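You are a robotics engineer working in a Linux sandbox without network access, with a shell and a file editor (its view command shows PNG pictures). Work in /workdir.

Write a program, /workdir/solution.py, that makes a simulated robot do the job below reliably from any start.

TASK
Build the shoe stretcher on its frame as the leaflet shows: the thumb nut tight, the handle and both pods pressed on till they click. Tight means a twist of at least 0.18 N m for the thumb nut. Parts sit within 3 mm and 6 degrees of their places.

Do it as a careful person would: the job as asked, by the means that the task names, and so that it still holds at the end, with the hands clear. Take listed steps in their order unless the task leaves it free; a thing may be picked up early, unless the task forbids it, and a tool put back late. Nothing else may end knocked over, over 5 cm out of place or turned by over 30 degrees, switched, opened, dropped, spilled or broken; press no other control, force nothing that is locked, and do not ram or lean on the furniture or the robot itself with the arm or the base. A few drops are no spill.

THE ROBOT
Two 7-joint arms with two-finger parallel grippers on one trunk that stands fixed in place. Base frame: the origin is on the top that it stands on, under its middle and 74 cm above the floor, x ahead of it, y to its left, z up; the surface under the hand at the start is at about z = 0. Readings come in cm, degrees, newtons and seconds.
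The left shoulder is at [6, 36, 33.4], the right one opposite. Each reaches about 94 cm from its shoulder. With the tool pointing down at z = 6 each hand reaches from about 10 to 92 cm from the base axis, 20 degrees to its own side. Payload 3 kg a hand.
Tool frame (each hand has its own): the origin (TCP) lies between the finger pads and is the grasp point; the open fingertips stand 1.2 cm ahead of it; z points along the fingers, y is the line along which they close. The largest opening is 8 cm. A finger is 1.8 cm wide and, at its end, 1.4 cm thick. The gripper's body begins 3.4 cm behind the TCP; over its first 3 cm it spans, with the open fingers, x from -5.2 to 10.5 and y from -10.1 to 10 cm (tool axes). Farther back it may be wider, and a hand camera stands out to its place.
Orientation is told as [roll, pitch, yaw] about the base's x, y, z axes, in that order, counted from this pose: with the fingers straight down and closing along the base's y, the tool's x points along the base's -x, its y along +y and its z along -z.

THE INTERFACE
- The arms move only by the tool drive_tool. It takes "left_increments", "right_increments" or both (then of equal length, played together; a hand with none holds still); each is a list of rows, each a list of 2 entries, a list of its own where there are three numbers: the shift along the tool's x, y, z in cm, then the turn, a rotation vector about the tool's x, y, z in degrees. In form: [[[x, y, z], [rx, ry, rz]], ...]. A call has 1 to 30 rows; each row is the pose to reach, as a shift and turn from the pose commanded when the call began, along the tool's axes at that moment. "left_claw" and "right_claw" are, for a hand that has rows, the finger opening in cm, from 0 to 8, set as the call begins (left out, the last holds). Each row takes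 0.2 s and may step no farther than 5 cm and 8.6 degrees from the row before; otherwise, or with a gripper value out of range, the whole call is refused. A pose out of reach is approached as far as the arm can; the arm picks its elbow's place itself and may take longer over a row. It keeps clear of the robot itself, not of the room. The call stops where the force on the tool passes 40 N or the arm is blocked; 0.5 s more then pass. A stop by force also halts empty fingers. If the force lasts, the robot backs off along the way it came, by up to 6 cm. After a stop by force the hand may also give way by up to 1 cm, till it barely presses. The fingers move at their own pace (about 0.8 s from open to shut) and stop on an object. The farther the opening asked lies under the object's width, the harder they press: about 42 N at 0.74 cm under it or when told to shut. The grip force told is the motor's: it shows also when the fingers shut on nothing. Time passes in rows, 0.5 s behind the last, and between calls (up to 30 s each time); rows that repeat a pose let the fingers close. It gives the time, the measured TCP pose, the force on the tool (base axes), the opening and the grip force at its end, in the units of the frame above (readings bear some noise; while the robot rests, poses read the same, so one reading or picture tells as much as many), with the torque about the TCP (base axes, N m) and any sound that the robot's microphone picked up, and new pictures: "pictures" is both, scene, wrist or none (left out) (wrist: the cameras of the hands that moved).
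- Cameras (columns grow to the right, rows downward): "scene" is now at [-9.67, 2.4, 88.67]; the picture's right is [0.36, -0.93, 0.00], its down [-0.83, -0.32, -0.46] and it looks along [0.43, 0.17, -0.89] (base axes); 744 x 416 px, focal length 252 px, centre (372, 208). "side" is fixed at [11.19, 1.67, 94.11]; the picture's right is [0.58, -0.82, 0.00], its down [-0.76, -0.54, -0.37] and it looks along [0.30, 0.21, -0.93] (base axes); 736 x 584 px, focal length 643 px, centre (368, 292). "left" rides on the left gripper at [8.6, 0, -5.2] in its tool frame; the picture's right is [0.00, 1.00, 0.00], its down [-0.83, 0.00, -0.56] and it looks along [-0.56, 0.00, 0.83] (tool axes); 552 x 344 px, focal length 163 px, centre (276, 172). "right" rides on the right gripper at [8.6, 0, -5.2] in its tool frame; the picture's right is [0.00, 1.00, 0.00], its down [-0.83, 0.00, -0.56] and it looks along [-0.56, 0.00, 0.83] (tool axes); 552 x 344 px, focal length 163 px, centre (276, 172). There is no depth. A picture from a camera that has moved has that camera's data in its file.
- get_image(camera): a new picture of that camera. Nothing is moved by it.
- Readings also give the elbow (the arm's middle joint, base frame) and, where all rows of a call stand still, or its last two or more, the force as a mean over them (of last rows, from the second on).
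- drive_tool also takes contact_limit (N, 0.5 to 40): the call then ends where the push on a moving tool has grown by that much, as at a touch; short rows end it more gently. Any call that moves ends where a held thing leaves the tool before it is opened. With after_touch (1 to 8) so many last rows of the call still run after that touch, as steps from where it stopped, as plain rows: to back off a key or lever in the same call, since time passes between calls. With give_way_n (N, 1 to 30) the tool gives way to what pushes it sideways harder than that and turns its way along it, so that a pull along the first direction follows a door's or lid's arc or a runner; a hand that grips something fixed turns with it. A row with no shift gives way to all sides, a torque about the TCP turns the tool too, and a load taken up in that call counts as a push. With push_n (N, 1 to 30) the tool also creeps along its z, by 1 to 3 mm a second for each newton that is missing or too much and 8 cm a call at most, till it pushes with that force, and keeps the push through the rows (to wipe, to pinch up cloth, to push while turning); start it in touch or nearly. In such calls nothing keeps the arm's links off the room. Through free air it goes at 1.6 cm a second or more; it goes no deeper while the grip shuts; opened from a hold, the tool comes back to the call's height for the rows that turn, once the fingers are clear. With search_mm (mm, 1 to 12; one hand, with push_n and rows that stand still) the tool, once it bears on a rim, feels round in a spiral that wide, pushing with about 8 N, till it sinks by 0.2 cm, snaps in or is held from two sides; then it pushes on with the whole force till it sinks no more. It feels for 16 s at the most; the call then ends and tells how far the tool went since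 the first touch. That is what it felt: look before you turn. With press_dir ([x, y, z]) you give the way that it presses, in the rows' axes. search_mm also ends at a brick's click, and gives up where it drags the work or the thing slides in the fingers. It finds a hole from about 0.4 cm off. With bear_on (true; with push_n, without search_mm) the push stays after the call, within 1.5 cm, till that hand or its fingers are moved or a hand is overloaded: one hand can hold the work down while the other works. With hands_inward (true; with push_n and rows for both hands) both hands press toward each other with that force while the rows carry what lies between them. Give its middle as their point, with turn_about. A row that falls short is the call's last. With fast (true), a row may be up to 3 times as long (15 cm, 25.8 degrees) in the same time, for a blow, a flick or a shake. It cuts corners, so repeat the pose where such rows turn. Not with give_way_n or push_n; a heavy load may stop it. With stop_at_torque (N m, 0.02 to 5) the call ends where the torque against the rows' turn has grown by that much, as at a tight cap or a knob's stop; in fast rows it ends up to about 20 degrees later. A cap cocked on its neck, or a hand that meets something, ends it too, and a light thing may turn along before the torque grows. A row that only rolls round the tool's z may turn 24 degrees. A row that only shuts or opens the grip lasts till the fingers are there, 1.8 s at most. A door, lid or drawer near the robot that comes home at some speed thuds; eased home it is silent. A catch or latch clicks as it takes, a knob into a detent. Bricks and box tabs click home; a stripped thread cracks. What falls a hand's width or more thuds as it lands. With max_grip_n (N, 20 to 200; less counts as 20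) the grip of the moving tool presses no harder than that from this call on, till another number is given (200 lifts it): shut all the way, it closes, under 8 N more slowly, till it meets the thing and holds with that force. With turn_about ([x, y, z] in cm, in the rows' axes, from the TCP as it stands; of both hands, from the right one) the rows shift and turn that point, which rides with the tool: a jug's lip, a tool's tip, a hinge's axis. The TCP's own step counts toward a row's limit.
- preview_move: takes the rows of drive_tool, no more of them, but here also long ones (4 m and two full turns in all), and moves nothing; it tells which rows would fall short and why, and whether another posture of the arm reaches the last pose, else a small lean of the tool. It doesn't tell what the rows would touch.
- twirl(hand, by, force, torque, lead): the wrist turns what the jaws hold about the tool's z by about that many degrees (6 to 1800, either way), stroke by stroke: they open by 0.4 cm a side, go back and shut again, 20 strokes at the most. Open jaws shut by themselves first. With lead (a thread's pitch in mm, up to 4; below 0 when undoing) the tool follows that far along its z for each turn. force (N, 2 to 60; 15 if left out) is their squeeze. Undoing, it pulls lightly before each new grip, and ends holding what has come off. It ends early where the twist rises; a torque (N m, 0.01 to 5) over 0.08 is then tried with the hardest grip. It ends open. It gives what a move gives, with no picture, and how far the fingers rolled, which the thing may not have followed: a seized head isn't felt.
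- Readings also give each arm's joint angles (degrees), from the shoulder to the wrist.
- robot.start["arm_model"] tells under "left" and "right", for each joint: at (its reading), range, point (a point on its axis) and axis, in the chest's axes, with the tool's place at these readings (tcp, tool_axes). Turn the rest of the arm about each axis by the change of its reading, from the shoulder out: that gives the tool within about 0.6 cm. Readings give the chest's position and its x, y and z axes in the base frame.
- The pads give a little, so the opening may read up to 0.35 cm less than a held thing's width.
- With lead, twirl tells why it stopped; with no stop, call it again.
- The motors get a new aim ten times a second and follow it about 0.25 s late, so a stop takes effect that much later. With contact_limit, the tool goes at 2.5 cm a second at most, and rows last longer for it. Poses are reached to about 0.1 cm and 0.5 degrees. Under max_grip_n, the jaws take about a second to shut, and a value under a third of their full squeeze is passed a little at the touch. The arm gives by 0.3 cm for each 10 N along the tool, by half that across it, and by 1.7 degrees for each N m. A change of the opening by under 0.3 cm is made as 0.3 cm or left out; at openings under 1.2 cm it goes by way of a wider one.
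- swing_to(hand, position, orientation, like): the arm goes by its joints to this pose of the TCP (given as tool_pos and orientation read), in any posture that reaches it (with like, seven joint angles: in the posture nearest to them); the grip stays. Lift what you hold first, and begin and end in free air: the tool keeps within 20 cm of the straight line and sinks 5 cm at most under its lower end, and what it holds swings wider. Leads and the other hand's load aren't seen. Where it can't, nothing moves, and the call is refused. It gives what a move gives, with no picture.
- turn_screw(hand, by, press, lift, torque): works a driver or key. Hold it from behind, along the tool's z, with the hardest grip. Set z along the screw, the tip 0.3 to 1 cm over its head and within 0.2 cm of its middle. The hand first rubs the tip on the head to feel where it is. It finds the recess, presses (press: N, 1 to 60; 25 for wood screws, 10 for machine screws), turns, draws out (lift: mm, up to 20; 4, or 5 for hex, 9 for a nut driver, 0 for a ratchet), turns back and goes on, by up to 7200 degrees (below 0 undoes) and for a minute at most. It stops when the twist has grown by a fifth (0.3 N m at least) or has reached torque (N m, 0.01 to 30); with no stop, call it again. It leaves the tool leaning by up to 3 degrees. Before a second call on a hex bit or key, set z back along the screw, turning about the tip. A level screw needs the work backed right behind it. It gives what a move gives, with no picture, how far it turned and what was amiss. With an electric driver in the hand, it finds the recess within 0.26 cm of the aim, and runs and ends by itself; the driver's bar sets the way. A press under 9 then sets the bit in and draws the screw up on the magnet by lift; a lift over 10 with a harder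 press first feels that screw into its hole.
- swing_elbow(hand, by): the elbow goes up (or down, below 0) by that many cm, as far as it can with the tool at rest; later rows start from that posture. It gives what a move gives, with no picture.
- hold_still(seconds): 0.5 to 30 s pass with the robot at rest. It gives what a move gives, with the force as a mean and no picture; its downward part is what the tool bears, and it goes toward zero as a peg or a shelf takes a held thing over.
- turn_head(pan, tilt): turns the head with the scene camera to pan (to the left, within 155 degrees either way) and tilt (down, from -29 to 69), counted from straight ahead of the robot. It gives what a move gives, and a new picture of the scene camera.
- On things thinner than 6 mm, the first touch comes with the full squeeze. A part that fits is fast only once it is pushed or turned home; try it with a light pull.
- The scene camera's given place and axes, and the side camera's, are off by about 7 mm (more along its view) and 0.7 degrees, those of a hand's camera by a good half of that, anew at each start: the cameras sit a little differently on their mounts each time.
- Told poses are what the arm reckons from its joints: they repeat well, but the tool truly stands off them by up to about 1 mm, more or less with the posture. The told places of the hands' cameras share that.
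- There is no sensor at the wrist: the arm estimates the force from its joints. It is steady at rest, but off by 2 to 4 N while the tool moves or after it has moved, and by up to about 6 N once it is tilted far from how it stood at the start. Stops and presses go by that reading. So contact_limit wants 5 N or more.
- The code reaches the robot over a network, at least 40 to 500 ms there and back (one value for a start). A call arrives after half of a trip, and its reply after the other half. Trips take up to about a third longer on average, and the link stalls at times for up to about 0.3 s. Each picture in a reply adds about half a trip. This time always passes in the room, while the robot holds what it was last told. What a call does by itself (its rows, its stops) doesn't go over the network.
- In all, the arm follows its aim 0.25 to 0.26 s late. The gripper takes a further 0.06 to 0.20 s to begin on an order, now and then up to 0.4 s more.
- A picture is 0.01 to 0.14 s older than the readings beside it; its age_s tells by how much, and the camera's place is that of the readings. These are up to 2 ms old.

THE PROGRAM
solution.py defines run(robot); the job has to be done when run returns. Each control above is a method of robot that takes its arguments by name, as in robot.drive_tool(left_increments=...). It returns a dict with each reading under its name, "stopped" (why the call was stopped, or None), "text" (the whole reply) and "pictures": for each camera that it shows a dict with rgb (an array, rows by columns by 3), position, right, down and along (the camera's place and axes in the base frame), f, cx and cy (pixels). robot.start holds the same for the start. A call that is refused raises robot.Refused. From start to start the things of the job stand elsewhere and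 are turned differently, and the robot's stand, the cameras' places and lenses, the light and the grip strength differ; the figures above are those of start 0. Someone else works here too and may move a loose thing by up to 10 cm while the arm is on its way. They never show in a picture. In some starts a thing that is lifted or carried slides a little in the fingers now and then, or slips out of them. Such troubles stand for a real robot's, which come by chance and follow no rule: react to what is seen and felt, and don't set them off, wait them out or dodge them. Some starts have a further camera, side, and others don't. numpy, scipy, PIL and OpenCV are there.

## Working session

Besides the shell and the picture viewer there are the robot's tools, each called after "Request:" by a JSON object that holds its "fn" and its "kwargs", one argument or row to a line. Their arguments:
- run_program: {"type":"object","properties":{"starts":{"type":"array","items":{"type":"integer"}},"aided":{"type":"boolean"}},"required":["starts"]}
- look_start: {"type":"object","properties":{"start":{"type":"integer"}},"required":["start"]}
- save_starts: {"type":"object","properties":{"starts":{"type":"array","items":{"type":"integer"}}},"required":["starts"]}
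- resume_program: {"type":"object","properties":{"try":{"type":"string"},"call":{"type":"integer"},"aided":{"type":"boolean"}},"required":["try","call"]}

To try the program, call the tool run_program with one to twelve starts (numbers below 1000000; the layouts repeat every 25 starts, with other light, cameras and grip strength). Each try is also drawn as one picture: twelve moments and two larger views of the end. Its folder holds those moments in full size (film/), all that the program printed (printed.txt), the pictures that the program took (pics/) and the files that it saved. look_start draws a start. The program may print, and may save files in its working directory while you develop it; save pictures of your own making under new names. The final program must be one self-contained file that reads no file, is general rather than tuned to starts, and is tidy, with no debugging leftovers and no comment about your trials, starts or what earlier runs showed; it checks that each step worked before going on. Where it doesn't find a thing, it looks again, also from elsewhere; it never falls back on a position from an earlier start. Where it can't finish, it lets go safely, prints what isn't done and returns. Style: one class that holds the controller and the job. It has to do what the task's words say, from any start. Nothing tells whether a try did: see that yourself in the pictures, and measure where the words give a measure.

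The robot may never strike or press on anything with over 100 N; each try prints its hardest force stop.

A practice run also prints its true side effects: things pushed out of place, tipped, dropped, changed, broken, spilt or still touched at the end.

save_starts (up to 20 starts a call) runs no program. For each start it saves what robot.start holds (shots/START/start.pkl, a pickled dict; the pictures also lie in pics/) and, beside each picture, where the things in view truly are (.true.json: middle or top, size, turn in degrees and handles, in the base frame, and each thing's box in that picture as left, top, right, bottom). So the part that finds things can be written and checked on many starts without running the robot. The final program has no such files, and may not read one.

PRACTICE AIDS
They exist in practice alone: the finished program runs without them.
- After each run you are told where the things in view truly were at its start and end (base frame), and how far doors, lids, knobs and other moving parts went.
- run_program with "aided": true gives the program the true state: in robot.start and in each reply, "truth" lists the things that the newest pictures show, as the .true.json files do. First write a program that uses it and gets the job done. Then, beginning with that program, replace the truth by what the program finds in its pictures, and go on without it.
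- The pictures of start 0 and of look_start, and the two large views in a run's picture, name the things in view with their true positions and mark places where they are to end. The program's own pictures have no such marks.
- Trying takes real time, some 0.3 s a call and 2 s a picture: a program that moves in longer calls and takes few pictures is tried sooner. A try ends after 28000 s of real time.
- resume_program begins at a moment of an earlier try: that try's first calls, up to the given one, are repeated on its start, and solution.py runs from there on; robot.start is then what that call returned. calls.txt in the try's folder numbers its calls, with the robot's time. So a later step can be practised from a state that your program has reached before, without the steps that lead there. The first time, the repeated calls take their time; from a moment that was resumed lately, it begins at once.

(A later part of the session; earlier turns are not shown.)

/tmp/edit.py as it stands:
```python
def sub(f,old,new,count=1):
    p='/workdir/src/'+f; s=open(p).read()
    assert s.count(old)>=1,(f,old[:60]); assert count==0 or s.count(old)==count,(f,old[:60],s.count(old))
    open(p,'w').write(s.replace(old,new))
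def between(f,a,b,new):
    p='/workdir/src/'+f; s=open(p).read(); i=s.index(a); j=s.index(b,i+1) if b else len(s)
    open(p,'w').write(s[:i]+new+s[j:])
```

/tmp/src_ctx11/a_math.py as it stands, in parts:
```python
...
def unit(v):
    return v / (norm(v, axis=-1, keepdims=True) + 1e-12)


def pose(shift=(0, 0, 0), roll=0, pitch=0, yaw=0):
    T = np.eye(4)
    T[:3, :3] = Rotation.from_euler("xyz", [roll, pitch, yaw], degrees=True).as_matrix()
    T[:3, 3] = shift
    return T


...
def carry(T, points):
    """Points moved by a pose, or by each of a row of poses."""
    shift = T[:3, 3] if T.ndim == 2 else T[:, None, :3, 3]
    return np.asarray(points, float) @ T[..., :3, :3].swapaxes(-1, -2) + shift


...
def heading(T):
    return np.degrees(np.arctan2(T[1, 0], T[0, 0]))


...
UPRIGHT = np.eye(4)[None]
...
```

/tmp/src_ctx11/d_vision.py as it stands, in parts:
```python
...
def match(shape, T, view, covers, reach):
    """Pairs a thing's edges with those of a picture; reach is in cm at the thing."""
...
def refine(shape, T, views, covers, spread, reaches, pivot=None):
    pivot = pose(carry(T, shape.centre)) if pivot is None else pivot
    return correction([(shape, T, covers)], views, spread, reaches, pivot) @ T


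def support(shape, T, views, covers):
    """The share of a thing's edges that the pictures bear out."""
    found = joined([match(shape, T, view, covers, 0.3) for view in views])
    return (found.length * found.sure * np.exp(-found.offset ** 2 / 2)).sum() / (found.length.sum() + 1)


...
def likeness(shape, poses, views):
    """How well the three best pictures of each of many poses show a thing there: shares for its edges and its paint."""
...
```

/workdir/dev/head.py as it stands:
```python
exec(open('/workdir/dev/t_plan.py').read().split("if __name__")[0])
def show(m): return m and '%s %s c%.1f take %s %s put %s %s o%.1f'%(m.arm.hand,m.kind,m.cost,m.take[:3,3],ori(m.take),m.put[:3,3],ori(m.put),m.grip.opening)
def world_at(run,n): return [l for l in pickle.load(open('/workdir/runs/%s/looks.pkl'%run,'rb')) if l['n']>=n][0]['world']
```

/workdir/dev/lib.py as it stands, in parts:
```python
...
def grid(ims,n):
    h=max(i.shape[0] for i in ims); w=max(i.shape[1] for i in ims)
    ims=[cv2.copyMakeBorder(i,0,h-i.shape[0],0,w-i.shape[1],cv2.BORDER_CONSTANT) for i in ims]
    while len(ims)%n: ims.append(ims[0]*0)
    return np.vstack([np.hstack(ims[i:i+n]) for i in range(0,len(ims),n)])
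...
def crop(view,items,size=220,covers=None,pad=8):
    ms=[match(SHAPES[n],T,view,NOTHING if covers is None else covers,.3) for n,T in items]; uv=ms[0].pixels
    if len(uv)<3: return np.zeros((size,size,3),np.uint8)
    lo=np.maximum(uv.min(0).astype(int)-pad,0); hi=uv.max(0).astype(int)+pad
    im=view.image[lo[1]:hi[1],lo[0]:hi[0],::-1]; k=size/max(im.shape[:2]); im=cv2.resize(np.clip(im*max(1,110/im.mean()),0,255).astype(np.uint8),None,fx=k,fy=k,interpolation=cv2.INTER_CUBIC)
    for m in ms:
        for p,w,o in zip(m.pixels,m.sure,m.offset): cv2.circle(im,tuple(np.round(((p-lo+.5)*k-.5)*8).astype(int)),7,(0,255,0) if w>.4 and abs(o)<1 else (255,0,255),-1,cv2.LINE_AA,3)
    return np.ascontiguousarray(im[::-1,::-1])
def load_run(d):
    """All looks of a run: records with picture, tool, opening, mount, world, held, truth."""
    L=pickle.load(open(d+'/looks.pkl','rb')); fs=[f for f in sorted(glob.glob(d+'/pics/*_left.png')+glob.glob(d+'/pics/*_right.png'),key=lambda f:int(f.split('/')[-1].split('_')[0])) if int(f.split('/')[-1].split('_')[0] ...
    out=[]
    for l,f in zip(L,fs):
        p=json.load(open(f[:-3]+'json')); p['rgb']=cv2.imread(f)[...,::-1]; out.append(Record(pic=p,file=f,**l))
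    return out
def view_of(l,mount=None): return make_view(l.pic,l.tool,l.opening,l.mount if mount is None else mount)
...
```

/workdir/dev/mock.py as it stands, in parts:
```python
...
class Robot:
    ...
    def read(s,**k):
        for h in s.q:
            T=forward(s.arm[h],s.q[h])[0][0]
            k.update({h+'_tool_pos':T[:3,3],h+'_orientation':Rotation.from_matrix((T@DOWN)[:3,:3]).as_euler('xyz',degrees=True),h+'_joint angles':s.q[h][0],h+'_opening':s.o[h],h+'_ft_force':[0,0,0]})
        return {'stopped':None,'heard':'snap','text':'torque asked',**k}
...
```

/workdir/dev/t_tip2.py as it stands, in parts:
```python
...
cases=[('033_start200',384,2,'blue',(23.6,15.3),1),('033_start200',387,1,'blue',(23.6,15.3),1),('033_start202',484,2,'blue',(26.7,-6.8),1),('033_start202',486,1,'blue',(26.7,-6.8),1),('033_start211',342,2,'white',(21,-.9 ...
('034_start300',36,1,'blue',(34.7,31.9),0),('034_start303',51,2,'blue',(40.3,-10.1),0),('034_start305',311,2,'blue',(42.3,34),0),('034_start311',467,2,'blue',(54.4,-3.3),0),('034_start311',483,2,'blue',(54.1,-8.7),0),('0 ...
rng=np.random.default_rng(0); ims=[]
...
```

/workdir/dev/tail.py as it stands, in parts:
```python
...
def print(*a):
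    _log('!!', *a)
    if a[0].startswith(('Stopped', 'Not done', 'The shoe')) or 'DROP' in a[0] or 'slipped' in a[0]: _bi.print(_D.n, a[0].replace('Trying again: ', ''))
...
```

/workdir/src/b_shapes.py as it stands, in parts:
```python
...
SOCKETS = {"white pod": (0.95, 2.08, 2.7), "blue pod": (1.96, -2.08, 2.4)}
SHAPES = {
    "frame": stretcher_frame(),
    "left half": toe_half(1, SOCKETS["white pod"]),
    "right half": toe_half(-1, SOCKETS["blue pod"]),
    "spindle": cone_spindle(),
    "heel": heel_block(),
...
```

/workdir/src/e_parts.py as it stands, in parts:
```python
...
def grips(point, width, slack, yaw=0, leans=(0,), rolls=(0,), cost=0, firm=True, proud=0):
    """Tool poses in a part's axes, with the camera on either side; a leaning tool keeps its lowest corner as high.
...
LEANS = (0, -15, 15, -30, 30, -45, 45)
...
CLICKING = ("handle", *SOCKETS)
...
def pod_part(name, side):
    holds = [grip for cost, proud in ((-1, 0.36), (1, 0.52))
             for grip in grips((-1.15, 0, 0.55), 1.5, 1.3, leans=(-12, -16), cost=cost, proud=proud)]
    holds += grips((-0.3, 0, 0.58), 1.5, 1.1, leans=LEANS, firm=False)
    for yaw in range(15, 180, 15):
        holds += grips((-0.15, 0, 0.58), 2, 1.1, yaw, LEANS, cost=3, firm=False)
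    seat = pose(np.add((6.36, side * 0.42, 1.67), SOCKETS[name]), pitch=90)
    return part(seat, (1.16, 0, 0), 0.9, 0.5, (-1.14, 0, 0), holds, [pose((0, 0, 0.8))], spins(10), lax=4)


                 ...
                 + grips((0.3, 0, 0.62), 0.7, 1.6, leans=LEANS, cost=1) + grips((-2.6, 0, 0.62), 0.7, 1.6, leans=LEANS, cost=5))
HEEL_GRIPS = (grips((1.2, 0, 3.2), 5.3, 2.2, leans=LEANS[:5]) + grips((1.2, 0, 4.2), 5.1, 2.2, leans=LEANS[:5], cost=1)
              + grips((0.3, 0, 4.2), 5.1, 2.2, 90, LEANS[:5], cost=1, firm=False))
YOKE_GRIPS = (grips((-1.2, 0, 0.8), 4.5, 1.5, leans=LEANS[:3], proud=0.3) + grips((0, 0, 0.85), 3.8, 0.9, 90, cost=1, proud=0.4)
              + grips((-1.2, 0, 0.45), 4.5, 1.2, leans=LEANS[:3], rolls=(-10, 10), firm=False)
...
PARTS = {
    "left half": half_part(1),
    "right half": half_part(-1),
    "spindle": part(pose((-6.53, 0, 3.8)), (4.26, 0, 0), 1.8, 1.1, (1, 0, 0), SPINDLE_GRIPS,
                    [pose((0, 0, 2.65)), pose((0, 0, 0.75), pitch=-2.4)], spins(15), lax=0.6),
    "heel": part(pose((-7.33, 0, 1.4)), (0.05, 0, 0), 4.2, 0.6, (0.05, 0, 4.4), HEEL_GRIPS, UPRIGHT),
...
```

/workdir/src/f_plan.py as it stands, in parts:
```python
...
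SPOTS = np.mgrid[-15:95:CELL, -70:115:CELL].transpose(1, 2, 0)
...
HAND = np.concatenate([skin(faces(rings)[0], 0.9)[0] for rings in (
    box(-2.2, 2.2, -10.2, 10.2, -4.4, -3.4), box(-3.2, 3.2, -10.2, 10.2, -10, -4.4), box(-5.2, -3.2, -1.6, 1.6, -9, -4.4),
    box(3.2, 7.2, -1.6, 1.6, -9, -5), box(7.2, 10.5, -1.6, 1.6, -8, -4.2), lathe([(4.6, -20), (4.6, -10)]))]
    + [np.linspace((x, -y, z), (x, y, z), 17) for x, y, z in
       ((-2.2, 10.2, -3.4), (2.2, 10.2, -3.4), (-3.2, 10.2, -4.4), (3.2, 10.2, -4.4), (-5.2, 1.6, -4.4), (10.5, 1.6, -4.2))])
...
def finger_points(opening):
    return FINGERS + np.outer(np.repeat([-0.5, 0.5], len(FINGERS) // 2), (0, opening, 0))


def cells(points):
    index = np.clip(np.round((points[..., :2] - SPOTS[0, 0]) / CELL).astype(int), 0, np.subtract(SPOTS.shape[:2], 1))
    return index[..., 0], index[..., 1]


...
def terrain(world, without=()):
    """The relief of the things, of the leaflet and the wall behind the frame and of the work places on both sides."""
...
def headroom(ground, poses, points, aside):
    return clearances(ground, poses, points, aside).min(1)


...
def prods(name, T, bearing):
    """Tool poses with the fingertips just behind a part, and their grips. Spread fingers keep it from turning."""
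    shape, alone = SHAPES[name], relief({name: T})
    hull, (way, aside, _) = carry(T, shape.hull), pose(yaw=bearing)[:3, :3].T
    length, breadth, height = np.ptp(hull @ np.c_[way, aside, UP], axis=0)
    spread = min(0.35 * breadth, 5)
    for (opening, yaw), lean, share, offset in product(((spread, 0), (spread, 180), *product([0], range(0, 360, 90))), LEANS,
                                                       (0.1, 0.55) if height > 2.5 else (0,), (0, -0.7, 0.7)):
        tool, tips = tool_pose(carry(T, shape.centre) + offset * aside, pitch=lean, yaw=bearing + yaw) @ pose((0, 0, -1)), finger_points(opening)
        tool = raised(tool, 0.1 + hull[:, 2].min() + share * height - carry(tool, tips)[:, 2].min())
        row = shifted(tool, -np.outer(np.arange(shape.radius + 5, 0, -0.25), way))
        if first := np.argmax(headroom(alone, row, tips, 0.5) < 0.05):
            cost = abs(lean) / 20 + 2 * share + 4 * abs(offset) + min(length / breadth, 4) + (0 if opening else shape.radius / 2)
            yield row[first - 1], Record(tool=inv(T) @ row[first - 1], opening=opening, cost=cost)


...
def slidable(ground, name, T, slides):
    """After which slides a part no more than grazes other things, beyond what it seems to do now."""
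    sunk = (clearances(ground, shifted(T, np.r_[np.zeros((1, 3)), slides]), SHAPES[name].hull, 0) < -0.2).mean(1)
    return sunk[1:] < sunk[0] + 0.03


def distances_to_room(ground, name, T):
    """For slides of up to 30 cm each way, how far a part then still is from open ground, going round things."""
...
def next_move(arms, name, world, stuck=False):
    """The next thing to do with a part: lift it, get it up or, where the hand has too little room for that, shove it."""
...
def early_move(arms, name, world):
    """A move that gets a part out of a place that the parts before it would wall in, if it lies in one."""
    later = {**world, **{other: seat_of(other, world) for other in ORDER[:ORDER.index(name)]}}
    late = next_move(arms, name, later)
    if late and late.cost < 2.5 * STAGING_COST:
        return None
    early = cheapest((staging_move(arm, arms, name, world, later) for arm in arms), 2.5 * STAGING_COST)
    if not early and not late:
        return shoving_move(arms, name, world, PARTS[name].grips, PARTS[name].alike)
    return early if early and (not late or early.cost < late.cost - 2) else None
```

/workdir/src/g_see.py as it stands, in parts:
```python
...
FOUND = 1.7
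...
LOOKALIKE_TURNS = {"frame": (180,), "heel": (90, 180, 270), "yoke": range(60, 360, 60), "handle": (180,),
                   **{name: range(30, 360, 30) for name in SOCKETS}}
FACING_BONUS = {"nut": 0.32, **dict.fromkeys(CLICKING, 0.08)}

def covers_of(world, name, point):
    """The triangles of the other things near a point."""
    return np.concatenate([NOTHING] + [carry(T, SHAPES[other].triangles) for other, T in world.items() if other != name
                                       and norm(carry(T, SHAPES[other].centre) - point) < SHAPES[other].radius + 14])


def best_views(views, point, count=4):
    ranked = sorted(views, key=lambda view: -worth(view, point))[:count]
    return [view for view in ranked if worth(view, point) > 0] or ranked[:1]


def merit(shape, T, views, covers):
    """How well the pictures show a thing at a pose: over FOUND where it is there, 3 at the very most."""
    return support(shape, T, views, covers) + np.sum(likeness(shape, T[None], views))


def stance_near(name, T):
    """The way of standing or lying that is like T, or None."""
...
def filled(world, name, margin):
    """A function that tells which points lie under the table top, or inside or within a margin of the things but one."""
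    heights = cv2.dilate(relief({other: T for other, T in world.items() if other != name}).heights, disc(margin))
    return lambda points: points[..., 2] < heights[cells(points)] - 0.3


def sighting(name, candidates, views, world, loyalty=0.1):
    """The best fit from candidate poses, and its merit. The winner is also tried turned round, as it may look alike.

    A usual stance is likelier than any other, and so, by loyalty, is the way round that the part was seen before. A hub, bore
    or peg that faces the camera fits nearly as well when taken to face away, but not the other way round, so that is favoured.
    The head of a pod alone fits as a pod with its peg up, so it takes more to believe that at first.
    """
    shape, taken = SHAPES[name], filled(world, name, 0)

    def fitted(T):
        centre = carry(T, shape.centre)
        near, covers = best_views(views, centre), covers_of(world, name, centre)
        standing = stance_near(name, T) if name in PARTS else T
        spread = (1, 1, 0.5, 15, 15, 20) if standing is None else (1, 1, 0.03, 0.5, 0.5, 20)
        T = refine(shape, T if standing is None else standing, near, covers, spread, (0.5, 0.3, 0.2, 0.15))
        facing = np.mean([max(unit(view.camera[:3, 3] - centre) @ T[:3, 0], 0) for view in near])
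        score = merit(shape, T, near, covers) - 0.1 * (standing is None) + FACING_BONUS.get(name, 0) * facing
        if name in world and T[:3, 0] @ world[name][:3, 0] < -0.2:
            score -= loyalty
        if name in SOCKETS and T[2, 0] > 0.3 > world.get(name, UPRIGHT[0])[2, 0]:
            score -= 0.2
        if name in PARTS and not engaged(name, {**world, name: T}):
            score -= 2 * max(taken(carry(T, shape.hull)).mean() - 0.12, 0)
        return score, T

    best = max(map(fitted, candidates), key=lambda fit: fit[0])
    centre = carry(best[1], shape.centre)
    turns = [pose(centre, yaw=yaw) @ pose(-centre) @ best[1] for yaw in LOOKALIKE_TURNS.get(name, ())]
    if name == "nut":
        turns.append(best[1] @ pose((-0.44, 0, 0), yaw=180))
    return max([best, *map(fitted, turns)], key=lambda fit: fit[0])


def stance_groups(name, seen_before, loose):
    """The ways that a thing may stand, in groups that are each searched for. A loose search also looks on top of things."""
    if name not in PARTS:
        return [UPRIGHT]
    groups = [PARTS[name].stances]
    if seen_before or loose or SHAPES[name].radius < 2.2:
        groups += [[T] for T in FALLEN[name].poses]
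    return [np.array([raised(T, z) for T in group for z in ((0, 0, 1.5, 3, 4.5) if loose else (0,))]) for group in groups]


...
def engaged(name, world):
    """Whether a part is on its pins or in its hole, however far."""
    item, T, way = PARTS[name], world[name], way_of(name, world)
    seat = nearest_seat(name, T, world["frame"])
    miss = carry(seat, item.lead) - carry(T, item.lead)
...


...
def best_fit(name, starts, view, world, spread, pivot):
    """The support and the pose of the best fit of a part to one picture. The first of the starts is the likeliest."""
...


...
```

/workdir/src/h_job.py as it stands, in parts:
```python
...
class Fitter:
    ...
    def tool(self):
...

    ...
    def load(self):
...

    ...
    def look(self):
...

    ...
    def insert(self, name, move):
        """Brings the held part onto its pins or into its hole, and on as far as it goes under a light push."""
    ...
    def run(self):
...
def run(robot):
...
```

View /workdir/pics/look.png

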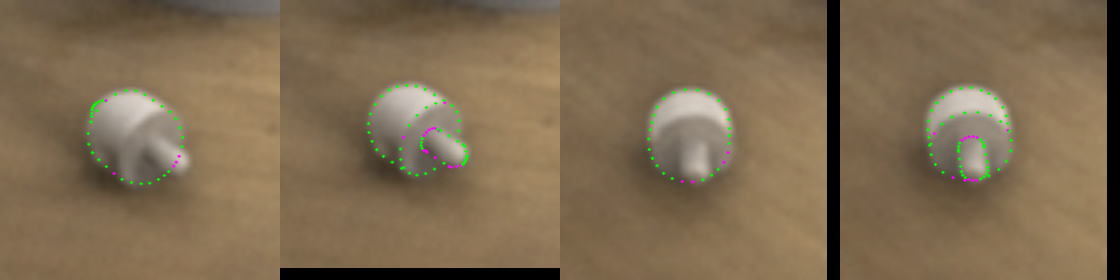

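```bash
cd /workdir; export OMP_NUM_THREADS=1; cat > dev/t_podflip.py <<'EOF'
exec(open('/workdir/dev/lib.py').read())
FL=pose((-0.55,0,0),yaw=180)
def fit(name,T,v,w):
    cov=covers_of(w,name,T[:3,3]); T=refine(SHAPES[name],T,[v],cov,(1,1,.03,.5,.5,20),(.5,.3,.2,.15))
    return merit(SHAPES[name],T,[v],cov),unit(v.camera[:3,3]-T[:3,3])@T[:3,0]
out=[]
for d in sorted(glob.glob('/workdir/runs/'+sys.argv[1])):
    L=load_run(d)
    for a,b,c in zip(L,L[1:],L[2:]):
        if c.held and 'pod' in c.held['name'] and not b.held and not a.held:
            name=c.held['name']; v=view_of(a); T=b.world[name]
            if abs(T[2,0])>.3: continue
            s,f=fit(name,T,v,a.world); s2,f2=fit(name,T@FL,v,a.world)
            vh=view_of(b); Th=b.tool@c.held['pose']
            h1=best_fit(name,[Th],vh,b.world,(0.15,0.15,0.04,1.5,1.5,4),None)[0]
            h2=max(best_fit(name,[Th@pose((x,0,0),yaw=180)],vh,b.world,(0.15,0.15,0.04,1.5,1.5,4),None)[0] for x in (-.6,-.9))
            print(d[-12:],a.n,name[0],'firm' if c.held['grip'].firm else 'soft','hover %.2f facing %.2f margin %.2f (%.2f) | hand %.2f margin %.2f'%(s,f,s-s2,f2,h1,h1-h2),flush=True)
EOF
(python dev/t_podflip.py "03[789]*" > /tmp/pf1.txt &  python dev/t_podflip.py "04[01]*" > /tmp/pf2.txt; wait); cat /tmp/pf1.txt /tmp/pf2.txt > /tmp/pf.txt; wc -l /tmp/pf.txt; echo hover; sort -k10,10n /tmp/pf.txt | head -22; echo hand; grep firm /tmp/pf.txt | sort -k16,16n | head -8;  awk '$8<-0.3{print $10}' /tmp/pf.txt | sort -n | awk '{a[NR]=$1}END{print a[2],a[3],a[int(NR*.1)],a[int(NR*.5)]}'
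```

```text
189 /tmp/pf.txt
hover
037_start420 283 b soft hover 2.04 facing 0.64 margin -0.08 (-0.66) | hand 0.74 margin 0.04
041_start609 242 w firm hover 2.07 facing -0.85 margin -0.08 (0.84) | hand 0.47 margin 0.08
038_start406 293 w soft hover 2.17 facing 0.67 margin 0.03 (-0.68) | hand 0.74 margin 0.03
037_start413 400 b firm hover 1.97 facing -0.83 margin 0.05 (0.83) | hand 0.79 margin 0.27
037_start423 344 b soft hover 2.15 facing 0.63 margin 0.07 (-0.66) | hand 0.80 margin 0.13
039_start520 300 b soft hover 2.22 facing 0.62 margin 0.09 (-0.64) | hand 0.81 margin -0.01
037_start423 37 w soft hover 2.19 facing 0.63 margin 0.10 (-0.65) | hand 0.83 margin 0.14
040_start511 308 b soft hover 2.26 facing 0.71 margin 0.10 (-0.72) | hand 0.79 margin 0.12
040_start607 240 w soft hover 2.03 facing 0.55 margin 0.11 (-0.57) | hand 0.61 margin -0.03
037_start416 292 b soft hover 2.22 facing 0.63 margin 0.12 (-0.65) | hand 0.79 margin 0.10
041_start614 343 w firm hover 1.60 facing -0.85 margin 0.12 (0.84) | hand 0.76 margin 0.17
039_start516 307 b soft hover 2.18 facing 0.62 margin 0.14 (-0.64) | hand 0.83 margin 0.12
038_start409 392 w firm hover 1.58 facing -0.84 margin 0.15 (0.83) | hand 0.63 margin 0.11
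041_start616 332 b soft hover 2.24 facing 0.64 margin 0.15 (-0.66) | hand 0.81 margin 0.01
038_start401 58 w soft hover 1.98 facing 0.62 margin 0.16 (-0.64) | hand 0.75 margin -0.04
040_start513 323 b firm hover 2.22 facing -0.81 margin 0.16 (0.80) | hand 0.71 margin 0.19
037_start413 379 b soft hover 2.20 facing 0.80 margin 0.17 (-0.81) | hand 0.87 margin 0.12
040_start513 297 w firm hover 2.04 facing -0.84 margin 0.17 (0.84) | hand 0.80 margin 0.30
039_start513 375 b soft hover 1.92 facing 0.15 margin 0.20 (-0.20) | hand 0.77 margin 0.20
039_start514 286 b firm hover 2.28 facing -0.84 margin 0.21 (0.83) | hand 0.91 margin 0.27
040_start607 254 w firm hover 1.73 facing -0.84 margin 0.21 (0.83) | hand 0.60 margin 0.20
041_start611 230 b soft hover 2.33 facing 0.78 margin 0.21 (-0.78) | hand 0.77 margin 0.17
hand
038_start403 293 b firm hover 2.26 facing -0.85 margin 0.29 (0.84) | hand 0.29 margin -0.17
037_start423 361 b firm hover 2.27 facing -0.85 margin 0.33 (0.84) | hand 0.51 margin 0.04
039_start512 254 w firm hover 1.98 facing -0.82 margin 0.35 (0.81) | hand 0.68 margin 0.04
041_start613 302 w firm hover 1.95 facing -0.87 margin 0.22 (0.85) | hand 0.44 margin 0.04
037_start420 250 w firm hover 1.83 facing -0.85 margin 0.41 (0.84) | hand 0.65 margin 0.05
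037_start414 294 w firm hover 2.09 facing -0.80 margin 0.50 (0.80) | hand 0.51 margin 0.08
038_start403 264 w firm hover 1.94 facing -0.86 margin 0.42 (0.86) | hand 0.78 margin 0.08
039_start520 275 w firm hover 2.06 facing -0.84 margin 0.31 (0.83) | hand 0.57 margin 0.08
0.05 0.12 0.24 0.41
```

```bash
cd /workdir; export OMP_NUM_THREADS=1; cat > dev/t_podflip.py <<'EOF'
exec(open('/workdir/dev/lib.py').read())
FL=pose((-0.55,0,0),yaw=180)
def fit(name,T,v,w):
    sh=SHAPES[name]; cov=covers_of(w,name,T[:3,3]); T=refine(sh,T,[v],cov,(1,1,.03,.5,.5,20),(.5,.3,.2,.15)); m=match(sh,T,v,cov,.3)
    e,p=likeness(sh,T[None],[v])
    return [support(sh,T,[v],cov),e[0],p[0],m.length.sum(),unit(v.camera[:3,3]-T[:3,3])@T[:3,0]],crop(v,[(name,T)],150,pad=10)
out=[]
for d in sorted(glob.glob('/workdir/runs/'+sys.argv[1])):
    L=load_run(d)
    for a,b,c in zip(L,L[1:],L[2:]):
        if c.held and 'pod' in c.held['name'] and not b.held and not a.held:
            name=c.held['name']; v=view_of(a); T=b.world[name]
            if abs(T[2,0])>.3: continue
            (r1,i1),(r2,i2)=fit(name,T,v,a.world),fit(name,T@FL,v,a.world)
            out.append((d[-12:]+' %d'%a.n,r1,r2,i1,i2))
pickle.dump(out,open(sys.argv[2],'wb'))
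EOF
(python dev/t_podflip.py "03[45789]*" /tmp/pf1.pk &  python dev/t_podflip.py "04[01]*" /tmp/pf2.pk; wait); cat > /tmp/an.py <<'EOF'
exec(open('/workdir/dev/lib.py').read())
D=pickle.load(open('/tmp/pf1.pk','rb'))+pickle.load(open('/tmp/pf2.pk','rb'))
rows=[]
for k,a,b,i1,i2 in D:
    peg=a[4]>0
    if abs(a[4])<.4: continue
    P,Q,ip=(a,b,i1) if peg else (b,a,i2)
    inner=(P[0]*P[3]-Q[0]*Q[3])/(P[3]-Q[3])
    rows.append((peg,k,sum(P[:3])-sum(Q[:3]),P[0],Q[0],P[3]/Q[3],inner,ip))
for peg in (True,False):
    R=sorted([r for r in rows if r[0]==peg],key=lambda r:r[2]*(1 if peg else -1)); print('peg faces' if peg else 'dome faces',len(R))
    for r in R[:9]: print(r[1],'dmerit %.2f  sP %.2f sQ %.2f ratio %.2f inner %.2f'%r[2:7])
    print('inner',np.sort([r[6] for r in R])[[0,1,2,3,len(R)//2,-6,-5,-4,-3,-2,-1]])
    if not peg: cv2.imwrite('/workdir/pics/look.png',grid([r[7] for r in R[:8]],8))
EOF
python /tmp/an.py
```

```text
peg faces 29
037_start420 283 dmerit -0.08  sP 0.79 sQ 0.71 ratio 1.55 inner 0.95
038_start406 293 dmerit 0.03  sP 0.86 sQ 0.82 ratio 1.54 inner 0.92
037_start423 344 dmerit 0.07  sP 0.86 sQ 0.77 ratio 1.55 inner 1.02
035_start320 264 dmerit 0.08  sP 0.81 sQ 0.68 ratio 1.53 inner 1.07
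039_start520 300 dmerit 0.09  sP 0.87 sQ 0.77 ratio 1.52 inner 1.05
037_start423 37 dmerit 0.10  sP 0.88 sQ 0.80 ratio 1.52 inner 1.04
040_start511 308 dmerit 0.10  sP 0.85 sQ 0.87 ratio 1.58 inner 0.82
040_start607 240 dmerit 0.11  sP 0.76 sQ 0.68 ratio 1.45 inner 0.93
034_start302 306 dmerit 0.12  sP 0.89 sQ 0.78 ratio 1.54 inner 1.08
inner [0.82 0.88 0.92 0.93 1.06 1.23 1.28 1.34 1.34 1.43 1.45]
dome faces 189
041_start609 242 dmerit 0.08  sP 0.80 sQ 0.79 ratio 1.76 inner 0.82
037_start413 400 dmerit -0.05  sP 0.68 sQ 0.92 ratio 1.74 inner 0.35
041_start614 343 dmerit -0.12  sP 0.65 sQ 0.76 ratio 1.81 inner 0.51
034_start309 258 dmerit -0.14  sP 0.63 sQ 0.76 ratio 1.77 inner 0.47
038_start409 392 dmerit -0.15  sP 0.70 sQ 0.79 ratio 1.75 inner 0.57
040_start513 323 dmerit -0.16  sP 0.71 sQ 0.90 ratio 1.68 inner 0.43
040_start513 297 dmerit -0.17  sP 0.60 sQ 0.78 ratio 1.77 inner 0.36
034_start300 283 dmerit -0.21  sP 0.42 sQ 0.58 ratio 1.77 inner 0.22
039_start514 286 dmerit -0.21  sP 0.71 sQ 0.93 ratio 1.73 inner 0.40
inner [-0.52 -0.22 -0.18 -0.05  0.29  0.49  0.49  0.5   0.51  0.57  0.82]
```

View /workdir/pics/look.png

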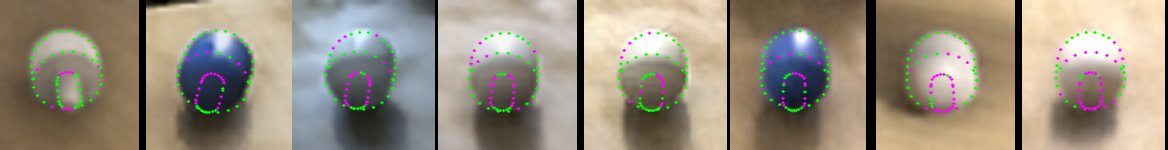

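```bash
cd /workdir; export OMP_NUM_THREADS=1; grep -n "merit(" src/*.py dev/tail.py | grep -v merits; python - <<'EOF'
import sys; sys.path.insert(0,'/tmp')
from edit import *
sub('g_see.py','''def merit(shape, T, views, covers):
    """How well the pictures show a thing at a pose: over FOUND where it is there, 3 at the very most."""
    return support(shape, T, views, covers) + np.sum(likeness(shape, T[None], views))


''','')
between('g_see.py','def sighting(','def stance_groups(','''def sighting(name, candidates, views, world, loyalty=0.1):
    """The best fit from candidate poses, and its score: over FOUND where the thing is there, 3 at the very most.

    The winner is also tried turned round, as it may look alike. A usual stance is likelier than any other, and so, by loyalty,
    is the way round that the part was seen before. A hub, bore or peg that faces the camera fits nearly as well when taken to
    face away, but not the other way round, so that is favoured. A pod's round head fits any way; only fine edges tell its peg.
    """
    shape, taken = SHAPES[name], filled(world, name, 0)

    def fitted(T):
        centre = carry(T, shape.centre)
        near, covers = best_views(views, centre), covers_of(world, name, centre)
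        standing = stance_near(name, T) if name in PARTS else T
        spread = (1, 1, 0.5, 15, 15, 20) if standing is None else (1, 1, 0.03, 0.5, 0.5, 20)
        T = refine(shape, T if standing is None else standing, near, covers, spread, (0.5, 0.3, 0.2, 0.15))
        facing = np.mean([max(unit(view.camera[:3, 3] - centre) @ T[:3, 0], 0) for view in near])
        edges = support(shape, T, near, covers)
        score = edges + np.sum(likeness(shape, T[None], near)) - 0.1 * (standing is None) + FACING_BONUS.get(name, 0) * facing
        if name in world and T[:3, 0] @ world[name][:3, 0] < -0.2:
            score -= loyalty
        if name in SOCKETS and T[2, 0] > 0.3 > world.get(name, UPRIGHT[0])[2, 0]:
            score -= 0.2
        if name in PARTS and not engaged(name, {**world, name: T}):
            score -= 2 * max(taken(carry(T, shape.hull)).mean() - 0.12, 0)
        return Record(score=score, pose=T, rank=score + 2 * edges * (name in SOCKETS))

    best = max(map(fitted, candidates), key=lambda fit: fit.rank)
    centre = carry(best.pose, shape.centre)
    turns = [pose(centre, yaw=yaw) @ pose(-centre) @ best.pose for yaw in LOOKALIKE_TURNS.get(name, ())]
    if name in REVERSED:
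        turns.append(best.pose @ pose((REVERSED[name], 0, 0), yaw=180))
    best = max([best, *map(fitted, turns)], key=lambda fit: fit.rank)
    return best.score, best.pose


''')
sub('g_see.py','''FACING_BONUS = {"nut": 0.32, **dict.fromkeys(CLICKING, 0.08)}''','''REVERSED = {"nut": -0.44, **dict.fromkeys(SOCKETS, -0.55)}
FACING_BONUS = {"nut": 0.32, "handle": 0.08, **dict.fromkeys(SOCKETS, 0.16)}''')
EOF
sed -n '/^def sighting/,/^def best_in/p' src/g_see.py | tail -22 | head -12
sed -i "s/('039_start513',315,2,'blue',(61.7,38),0)\]/('039_start513',315,2,'blue',(61.7,38),0),('033_start200',389,1,'blue',(23.6,15.3),1),('033_start202',494,1,'blue',(26.7,-6.8),1),('033_start211',344,1,'white',(21,-.9),1),('041_start609',35,13,'white',(13,.6),0),('041_start609',240,1,'white',(13,.6),0),('041_start609',242,1,'white',(13,.6),0)]/" dev/t_tip2.py
cp /tmp/tip_new.txt /tmp/tip_old2.txt; python dev/t_tip2.py > /tmp/tip_new.txt; paste <(cut -d' ' -f1-11 /tmp/tip_new.txt) <(cut -d' ' -f6-10 /tmp/tip_old2.txt)
```

```text
src/g_see.py:22:def merit(shape, T, views, covers):
src/g_see.py:58:        score = merit(shape, T, near, covers) - 0.1 * (standing is None) + FACING_BONUS.get(name, 0) * facing
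        return Record(score=score, pose=T, rank=score + 2 * edges * (name in SOCKETS))

    best = max(map(fitted, candidates), key=lambda fit: fit.rank)
    centre = carry(best.pose, shape.centre)
    turns = [pose(centre, yaw=yaw) @ pose(-centre) @ best.pose for yaw in LOOKALIKE_TURNS.get(name, ())]
    if name in REVERSED:
        turns.append(best.pose @ pose((REVERSED[name], 0, 0), yaw=180))
    best = max([best, *map(fitted, turns)], key=lambda fit: fit.rank)
    return best.score, best.pose


def stance_groups(name, seen_before, loose):
033_start200 384 blue 2 tipped 2.20 up -1.00 hd -93 3.1s	2.11 up 1.00 hd 78
033_start200 387 blue 1 tipped 2.09 up 1.00 hd 161 1.7s	2.25 up 0.00 hd -11
033_start202 484 blue 2 tipped 2.07 up 0.00 hd -159 2.4s	2.07 up 0.00 hd -159
033_start202 486 blue 1 tipped 2.12 up 1.00 hd 167 1.8s	2.21 up 0.00 hd 13
033_start211 342 white 2 tipped 2.25 up -0.99 hd -128 2.8s	2.00 up 0.99 hd 64
033_start201 370 blue 2 flat 2.11 up -0.00 hd -117 2.0s	2.11 up -0.00 hd -117
033_start204 421 blue 1 flat 2.11 up -0.66 hd -127 1.5s	1.98 up 0.00 hd -144
033_start211 425 blue 2 flat 2.09 up 0.00 hd 58 3.1s	1.99 up 0.00 hd -125
034_start300 36 blue 1 flat 2.04 up 0.00 hd -3 1.7s	2.00 up 0.00 hd -3
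034_start303 51 blue 2 flat 2.11 up -0.00 hd 58 2.1s	2.10 up -0.00 hd 59
034_start305 311 blue 2 flat 2.03 up -0.00 hd 102 3.2s	2.03 up -0.00 hd 102
034_start311 467 blue 2 flat 2.14 up -0.69 hd 125 2.5s	1.98 up 0.70 hd -54
034_start311 483 blue 2 flat 1.98 up -0.00 hd -12 2.3s	1.95 up -0.00 hd -16
035_start316 43 blue 2 flat 1.88 up 0.00 hd -180 2.4s	1.88 up 0.00 hd -180
035_start320 48 blue 2 flat 1.75 up 0.00 hd 129 2.1s	1.75 up 0.00 hd 129
037_start420 35 blue 13 flat 1.65 up 0.00 hd -126 3.3s	1.61 up 0.00 hd -126
037_start420 275 blue 1 flat 2.05 up -0.77 hd -178 1.5s	2.04 up 0.74 hd 4
038_start403 51 blue 2 flat 2.05 up -0.00 hd 57 2.7s	2.04 up -0.00 hd 57
039_start513 32 blue 13 flat 2.09 up -0.00 hd 48 2.8s	2.09 up -0.00 hd 48
039_start513 32 white 13 flat 1.80 up -0.00 hd -166 3.4s	1.74 up -0.00 hd -166
039_start513 315 blue 2 flat 1.70 up -0.00 hd 47 2.3s	1.68 up -0.00 hd 47
033_start200 389 blue 1 tipped 2.14 up 1.00 hd 110 1.2s	
033_start202 494 blue 1 tipped 2.46 up -1.00 hd -72 1.2s	
033_start211 344 white 1 tipped 2.22 up -1.00 hd -27 1.5s	
041_start609 35 white 13 flat 1.88 up -0.00 hd -138 3.8s	
041_start609 240 white 1 flat 2.03 up -0.00 hd 58 1.5s	
041_start609 242 white 1 flat 2.28 up -0.00 hd 57 1.3s	
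```

```bash
cd /workdir; export OMP_NUM_THREADS=1; python - <<'EOF'
import sys; sys.path.insert(0,'/tmp')
from edit import *
sub('g_see.py','''    centre = carry(best.pose, shape.centre)
''','''    centre = carry(best.pose, POD_HEAD if name in SOCKETS else shape.centre)
''')
sub('g_see.py','''    if name in REVERSED:
        turns.append(best.pose @ pose((REVERSED[name], 0, 0), yaw=180))
''','''    if name == "nut":
        turns.append(best.pose @ pose((-0.44, 0, 0), yaw=180))
''')
sub('g_see.py','''REVERSED = {"nut": -0.44, **dict.fromkeys(SOCKETS, -0.55)}
''','''POD_HEAD = np.array([-0.28, 0, 0])
''')
EOF
python dev/t_tip2.py > /tmp/tip_new.txt; paste <(cut -d' ' -f1-11 /tmp/tip_new.txt) <(cut -d' ' -f6-10 /tmp/tip_old2.txt)
```

```text
033_start200 384 blue 2 tipped 2.18 up 1.00 hd 37 2.8s	2.11 up 1.00 hd 78
033_start200 387 blue 1 tipped 2.10 up 1.00 hd 142 1.6s	2.25 up 0.00 hd -11
033_start202 484 blue 2 tipped 2.07 up 0.00 hd -159 2.5s	2.07 up 0.00 hd -159
033_start202 486 blue 1 tipped 2.09 up 1.00 hd 157 1.8s	2.21 up 0.00 hd 13
033_start211 342 white 2 tipped 2.08 up 0.99 hd 64 2.6s	2.00 up 0.99 hd 64
033_start201 370 blue 2 flat 2.11 up -0.00 hd -117 2.5s	2.11 up -0.00 hd -117
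033_start204 421 blue 1 flat 1.94 up 0.71 hd 51 1.9s	1.98 up 0.00 hd -144
033_start211 425 blue 2 flat 2.09 up 0.00 hd 58 2.3s	1.99 up 0.00 hd -125
034_start300 36 blue 1 flat 2.04 up 0.00 hd -3 1.6s	2.00 up 0.00 hd -3
034_start303 51 blue 2 flat 2.11 up -0.00 hd 58 2.3s	2.10 up -0.00 hd 59
034_start305 311 blue 2 flat 2.03 up -0.00 hd 102 2.9s	2.03 up -0.00 hd 102
034_start311 467 blue 2 flat 2.06 up 0.70 hd -54 2.1s	1.98 up 0.70 hd -54
034_start311 483 blue 2 flat 1.98 up -0.00 hd -12 1.8s	1.95 up -0.00 hd -16
035_start316 43 blue 2 flat 1.88 up 0.00 hd -180 1.8s	1.88 up 0.00 hd -180
035_start320 48 blue 2 flat 1.75 up 0.00 hd 129 1.8s	1.75 up 0.00 hd 129
037_start420 35 blue 13 flat 1.60 up -0.00 hd 123 3.7s	1.61 up 0.00 hd -126
037_start420 275 blue 1 flat 2.12 up 0.74 hd 4 1.4s	2.04 up 0.74 hd 4
038_start403 51 blue 2 flat 2.05 up -0.00 hd 57 2.0s	2.04 up -0.00 hd 57
039_start513 32 blue 13 flat 2.09 up -0.00 hd 48 3.4s	2.09 up -0.00 hd 48
039_start513 32 white 13 flat 1.80 up -0.00 hd -169 4.4s	1.74 up -0.00 hd -166
039_start513 315 blue 2 flat 1.70 up -0.00 hd 47 2.5s	1.68 up -0.00 hd 47
033_start200 389 blue 1 tipped 2.14 up 1.00 hd 110 1.6s	
033_start202 494 blue 1 tipped 2.21 up 1.00 hd 106 1.4s	
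033_start211 344 white 1 tipped 2.12 up 1.00 hd 171 1.4s	
041_start609 35 white 13 flat 2.06 up 0.00 hd 57 4.4s	
041_start609 240 white 1 flat 2.03 up -0.00 hd 58 1.4s	
041_start609 242 white 1 flat 2.28 up -0.00 hd 57 1.6s	
```

```bash
cd /workdir; export OMP_NUM_THREADS=1; python - <<'EOF'
import sys; sys.path.insert(0,'/tmp')
from edit import *
sub('e_parts.py','''HEEL_GRIPS = (grips((1.2, 0, 3.2), 5.3, 2.2, leans=LEANS[:5]) + grips((1.2, 0, 4.2), 5.1, 2.2, leans=LEANS[:5], cost=1)
              + grips((0.3, 0, 4.2), 5.1, 2.2, 90, LEANS[:5], cost=1, firm=False))''',
'''HEEL_GRIPS = (grips((1.2, 0, 3.2), 5.3, 2.2, leans=LEANS[:5])
              + [grip for (z, leans), (x, yaw) in product(((4.15, LEANS[:1]), (3.7, LEANS[1:5])), ((1.2, 0), (0.3, 90)))
                 for grip in grips((x, 0, z), 5.2, 2.1, yaw, leans, cost=1.5, firm=not yaw)])''')
sub('e_parts.py','''    holds += grips((-0.3, 0, 0.58), 1.5, 1.1, leans=LEANS, firm=False)
    for yaw in range(15, 180, 15):
        holds += grips((-0.15, 0, 0.58), 2, 1.1, yaw, LEANS, cost=3, firm=False)
''','''    for z, cost in ((0.58, 0), (0.85, 2)):
        holds += grips((-0.3, 0, z), 1.5, 1.1, leans=LEANS, cost=cost, firm=False)
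        for yaw in range(15, 180, 15):
            holds += grips((-0.15, 0, z), 2, 1.1, yaw, LEANS, cost=cost + 3, firm=False)
''')
sub('f_plan.py','''(0.1, 0.55) if height > 2.5 else (0,), (0, -0.7, 0.7)):''','''(0.1, 0.55) if height > 2.5 else (0, 0.28), (0, -0.7, 0.7)):''')
sub('f_plan.py','''early.cost < late.cost - 2) else None''','''early.cost < late.cost + 3) else None''')
EOF
cat > dev/t_617.py <<'EOF'
exec(open('/workdir/dev/head.py').read())
name='blue pod'
for n,f in ((38,early_move),(282,next_move),(301,next_move)):
    W=world_at('041_start617',n); t=time.time(); m=f(arms,name,W); print(n,W[name][:3,3],show(m),m and m.end[:3,3],'%.0fs'%(time.time()-t),flush=True)
EOF
python dev/t_617.py
```

```text
38 [31.4   9.24  0.8 ] right stage c17.9 take [31.49  9.46  1.82] -5,-6,1 put [19.33  9.89  1.84] 0,-15,-60 o3.1 [19.25  9.76  0.8 ] 102s
282 [31.4   9.24  0.8 ] right stage c18.1 take [31.16  9.27  1.92] -9,37,160 put [19.62  9.1   1.94] 0,30,85 o3.1 [19.51  9.01  0.8 ] 71s
301 [31.92 11.45  0.8 ] None None 35s
```

```bash
cd /workdir; export OMP_NUM_THREADS=1; cat > dev/t_617b.py <<'EOF'
exec(open('/workdir/dev/head.py').read())
name='blue pod'; W=world_at('041_start617',301); T=W[name]; shape=SHAPES[name]
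print(heading(T),W['rest'][:3,3],heading(W['rest']))
whole,ground=terrain(W),terrain(W,[name]); far=distances_to_room(ground,name,T); print(far[30,30])
for b in range(0,360,15):
    slides=np.outer(np.arange(1,25),pose(yaw=b)[:3,0]); k=np.cumprod(slidable(ground,name,T,slides)).sum()
    P=list(prods(name,T,b)); 
    if k<3: continue
    tk=np.array([p[0] for p in P])
    hand=headroom(whole,tk,HAND,.25)>.275; tips=np.array([headroom(whole,t[None],finger_points(g.opening),0)[0]>.04 for t,g in P])
    print(b,k,len(P),hand.sum(),tips.sum(),(hand&tips).sum())
h=ground.heights; i,j=cells(T[:3,3]); 
for r in range(i+12,i-20,-2): print('%5.1f'%SPOTS[r,j,0],' '.join('%3.1f'%x if x else ' . ' for x in h[r,j-24:j+24:2]))
print('     ',' '.join('%3.0f'%y for y in SPOTS[i,j-24:j+24:2,1]))
EOF
python dev/t_617b.py
```

```text
-100.6018619587539 [26.78 22.01  0.  ] -81.66624420562151
7.0
90 24 252 18 16 8
105 4 252 13 0 0
180 24 252 6 0 0
195 24 252 0 0 0
210 24 252 0 0 0
225 24 252 0 0 0
240 24 252 0 0 0
255 24 252 9 2 1
270 3 252 20 32 13
 35.0 7.5 6.1 6.1 6.1 6.1 6.1 6.1 5.8 5.8 5.8 1.4 1.1 1.4 1.4 1.4 1.4 1.4 1.4 5.8 5.8 5.8 5.8 5.8 5.8
 34.5 5.7 5.8 6.1 6.1 6.1 6.1 6.1 5.8 5.8 5.8 1.4 1.4 1.4 1.4 1.4 1.4 1.4 1.4 5.8 5.8 5.8 5.8 1.4 5.8
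 34.0 5.5 5.5 5.8 5.8 6.1 5.9 5.8 5.6 5.6 5.7 1.4 1.4 1.4 1.4 1.4 1.4 1.4 1.4 5.8 5.8 5.8 5.8 5.8 5.6
 33.5 5.2 5.2 5.3 5.1 5.0 4.9 4.5 3.7 3.1 3.0 1.4 1.4 1.4 1.4 1.4 1.4 1.4 1.4 1.6 1.7 1.7 1.8 1.4 1.4
 33.0 4.5 4.4 4.3 4.0 3.3 2.0 1.0 1.4 1.3 1.1 1.4 1.3 1.2 1.4 1.3 1.4 1.4 1.3 1.0 1.4 1.3 1.2 1.4 1.3
 32.5 3.3 2.8  .   .   .   .   .   .   .   .   .   .   .   .   .   .   .   .   .   .   .   .   .   . 
 32.0  .   .   .   .   .   .   .   .   .   .   .   .   .   .   .   .   .   .   .   .   .   .   .   . 
 31.5  .   .   .   .   .   .   .   .   .   .   .   .   .   .   .   .   .   .   .   .   .   .   .   . 
 31.0  .   .   .   .   .   .   .   .   .   .   .   .   .   .   .   .   .   .   .   .   .   .   .   . 
 30.5  .   .   .   .   .   .   .   .   .   .   .   .   .   .   .  0.4 0.4 0.4 0.4 0.4  .   .   .   . 
 30.0  .   .   .   .   .   .   .   .   .   .   .   .   .   .   .  0.4 0.4 0.4 0.4 0.4 0.4 0.4 0.4 0.4
 29.5  .   .   .   .   .   .   .   .   .   .   .   .   .   .   .  0.4 0.4 0.4 0.4 0.4 0.4 0.4 0.4 0.4
 29.0  .   .   .   .   .   .   .   .   .   .   .   .   .   .   .  0.4 0.4 0.4 0.4 0.4 0.4 0.4 0.4 0.4
 28.5  .   .   .   .   .   .   .   .   .   .   .   .   .   .   .  0.4 0.4 0.4 0.4 2.3 2.3 0.4 0.4 0.4
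 28.0  .   .   .   .   .   .   .   .   .   .   .   .   .   .   .  0.4 0.4 0.4 0.4 2.3 2.3 0.4 0.4 0.4
 27.5  .   .   .   .   .   .   .   .   .   .   .   .   .   .  0.4 0.4 0.4 0.4 0.4 2.3 2.3 0.4 0.4 0.4
        6   6   6   7   8   8   8   9  10  10  10  11  12  12  12  13  14  14  14  15  16  16  16  17
```

```bash
cd /workdir; export OMP_NUM_THREADS=1; cat > /tmp/prof.py <<'EOF'
exec(open('/workdir/dev/head.py').read())
import cProfile,pstats
name='blue pod'; W=world_at('041_start617',282)
cProfile.run('m=next_move(arms,name,W)','/tmp/p.out'); print(show(m))
pstats.Stats('/tmp/p.out').sort_stats('cumtime').print_stats(22)
EOF
python /tmp/prof.py | cut -c1-130 | grep -v "^$" | head -30; sed -n 1,102p src/a_math.py | grep -n "def carry" -A4
```

```text
right stage c18.1 take [31.16  9.27  1.92] -9,37,160 put [19.62  9.1   1.94] 0,30,85 o3.1
Fri Dec 25 17:59:19 2026    /tmp/p.out
         11714788 function calls (11714780 primitive calls) in 95.125 seconds
   Ordered by: cumulative time
   List reduced from 253 to 22 due to restriction <22>
   ncalls  tottime  percall  cumtime  percall filename:lineno(function)
        1    0.000    0.000   95.125   95.125 {built-in method builtins.exec}
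        1    0.000    0.000   95.125   95.125 <string>:1(<module>)
        1    0.003    0.003   95.125   95.125 /workdir/src/f_plan.py:437(next_move)
     11/3    0.001    0.000   55.150   18.383 /workdir/src/f_plan.py:237(cheapest)
        2    0.000    0.000   54.524   27.262 /workdir/src/f_plan.py:422(lifting_move)
        8    0.000    0.000   54.524    6.816 /workdir/src/f_plan.py:424(moves)
       22    0.244    0.011   53.820    2.446 /workdir/src/f_plan.py:218(placing_move)
        6    0.000    0.000   53.585    8.931 /workdir/src/f_plan.py:426(<genexpr>)
        4    0.020    0.005   53.585   13.396 /workdir/src/f_plan.py:267(staging_move)
   136402    0.378    0.000   46.185    0.000 /workdir/src/f_plan.py:64(headroom)
   136430    7.409    0.000   44.456    0.000 /workdir/src/f_plan.py:56(clearances)
    16551    4.942    0.000   42.354    0.003 /workdir/src/f_plan.py:68(cramp)
        1    0.077    0.077   40.598   40.598 /workdir/src/f_plan.py:390(shoving_move)
       24    0.022    0.001   36.843    1.535 /workdir/src/f_plan.py:179(workable)
        8    0.002    0.000   36.525    4.566 /workdir/src/f_plan.py:247(mounting_move)
       24    0.021    0.001   36.521    1.522 /workdir/src/f_plan.py:251(<genexpr>)
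   142271   11.497    0.000   24.287    0.000 /workdir/src/f_plan.py:24(cells)
      320    0.406    0.001   21.446    0.067 /workdir/src/f_plan.py:93(follow)
        3    0.542    0.181   20.593    6.864 /workdir/src/f_plan.py:363(taking_costs)
     5297    4.474    0.001   18.906    0.004 /workdir/src/c_arm.py:37(inverse)
   148928   14.246    0.000   14.667    0.000 /workdir/src/a_math.py:54(carry)
54:def carry(T, points):
55-    """Points moved by a pose, or by each of a row of poses."""
56-    shift = T[:3, 3] if T.ndim == 2 else T[:, None, :3, 3]
57-    return np.asarray(points, float) @ T[..., :3, :3].swapaxes(-1, -2) + shift
58-
```

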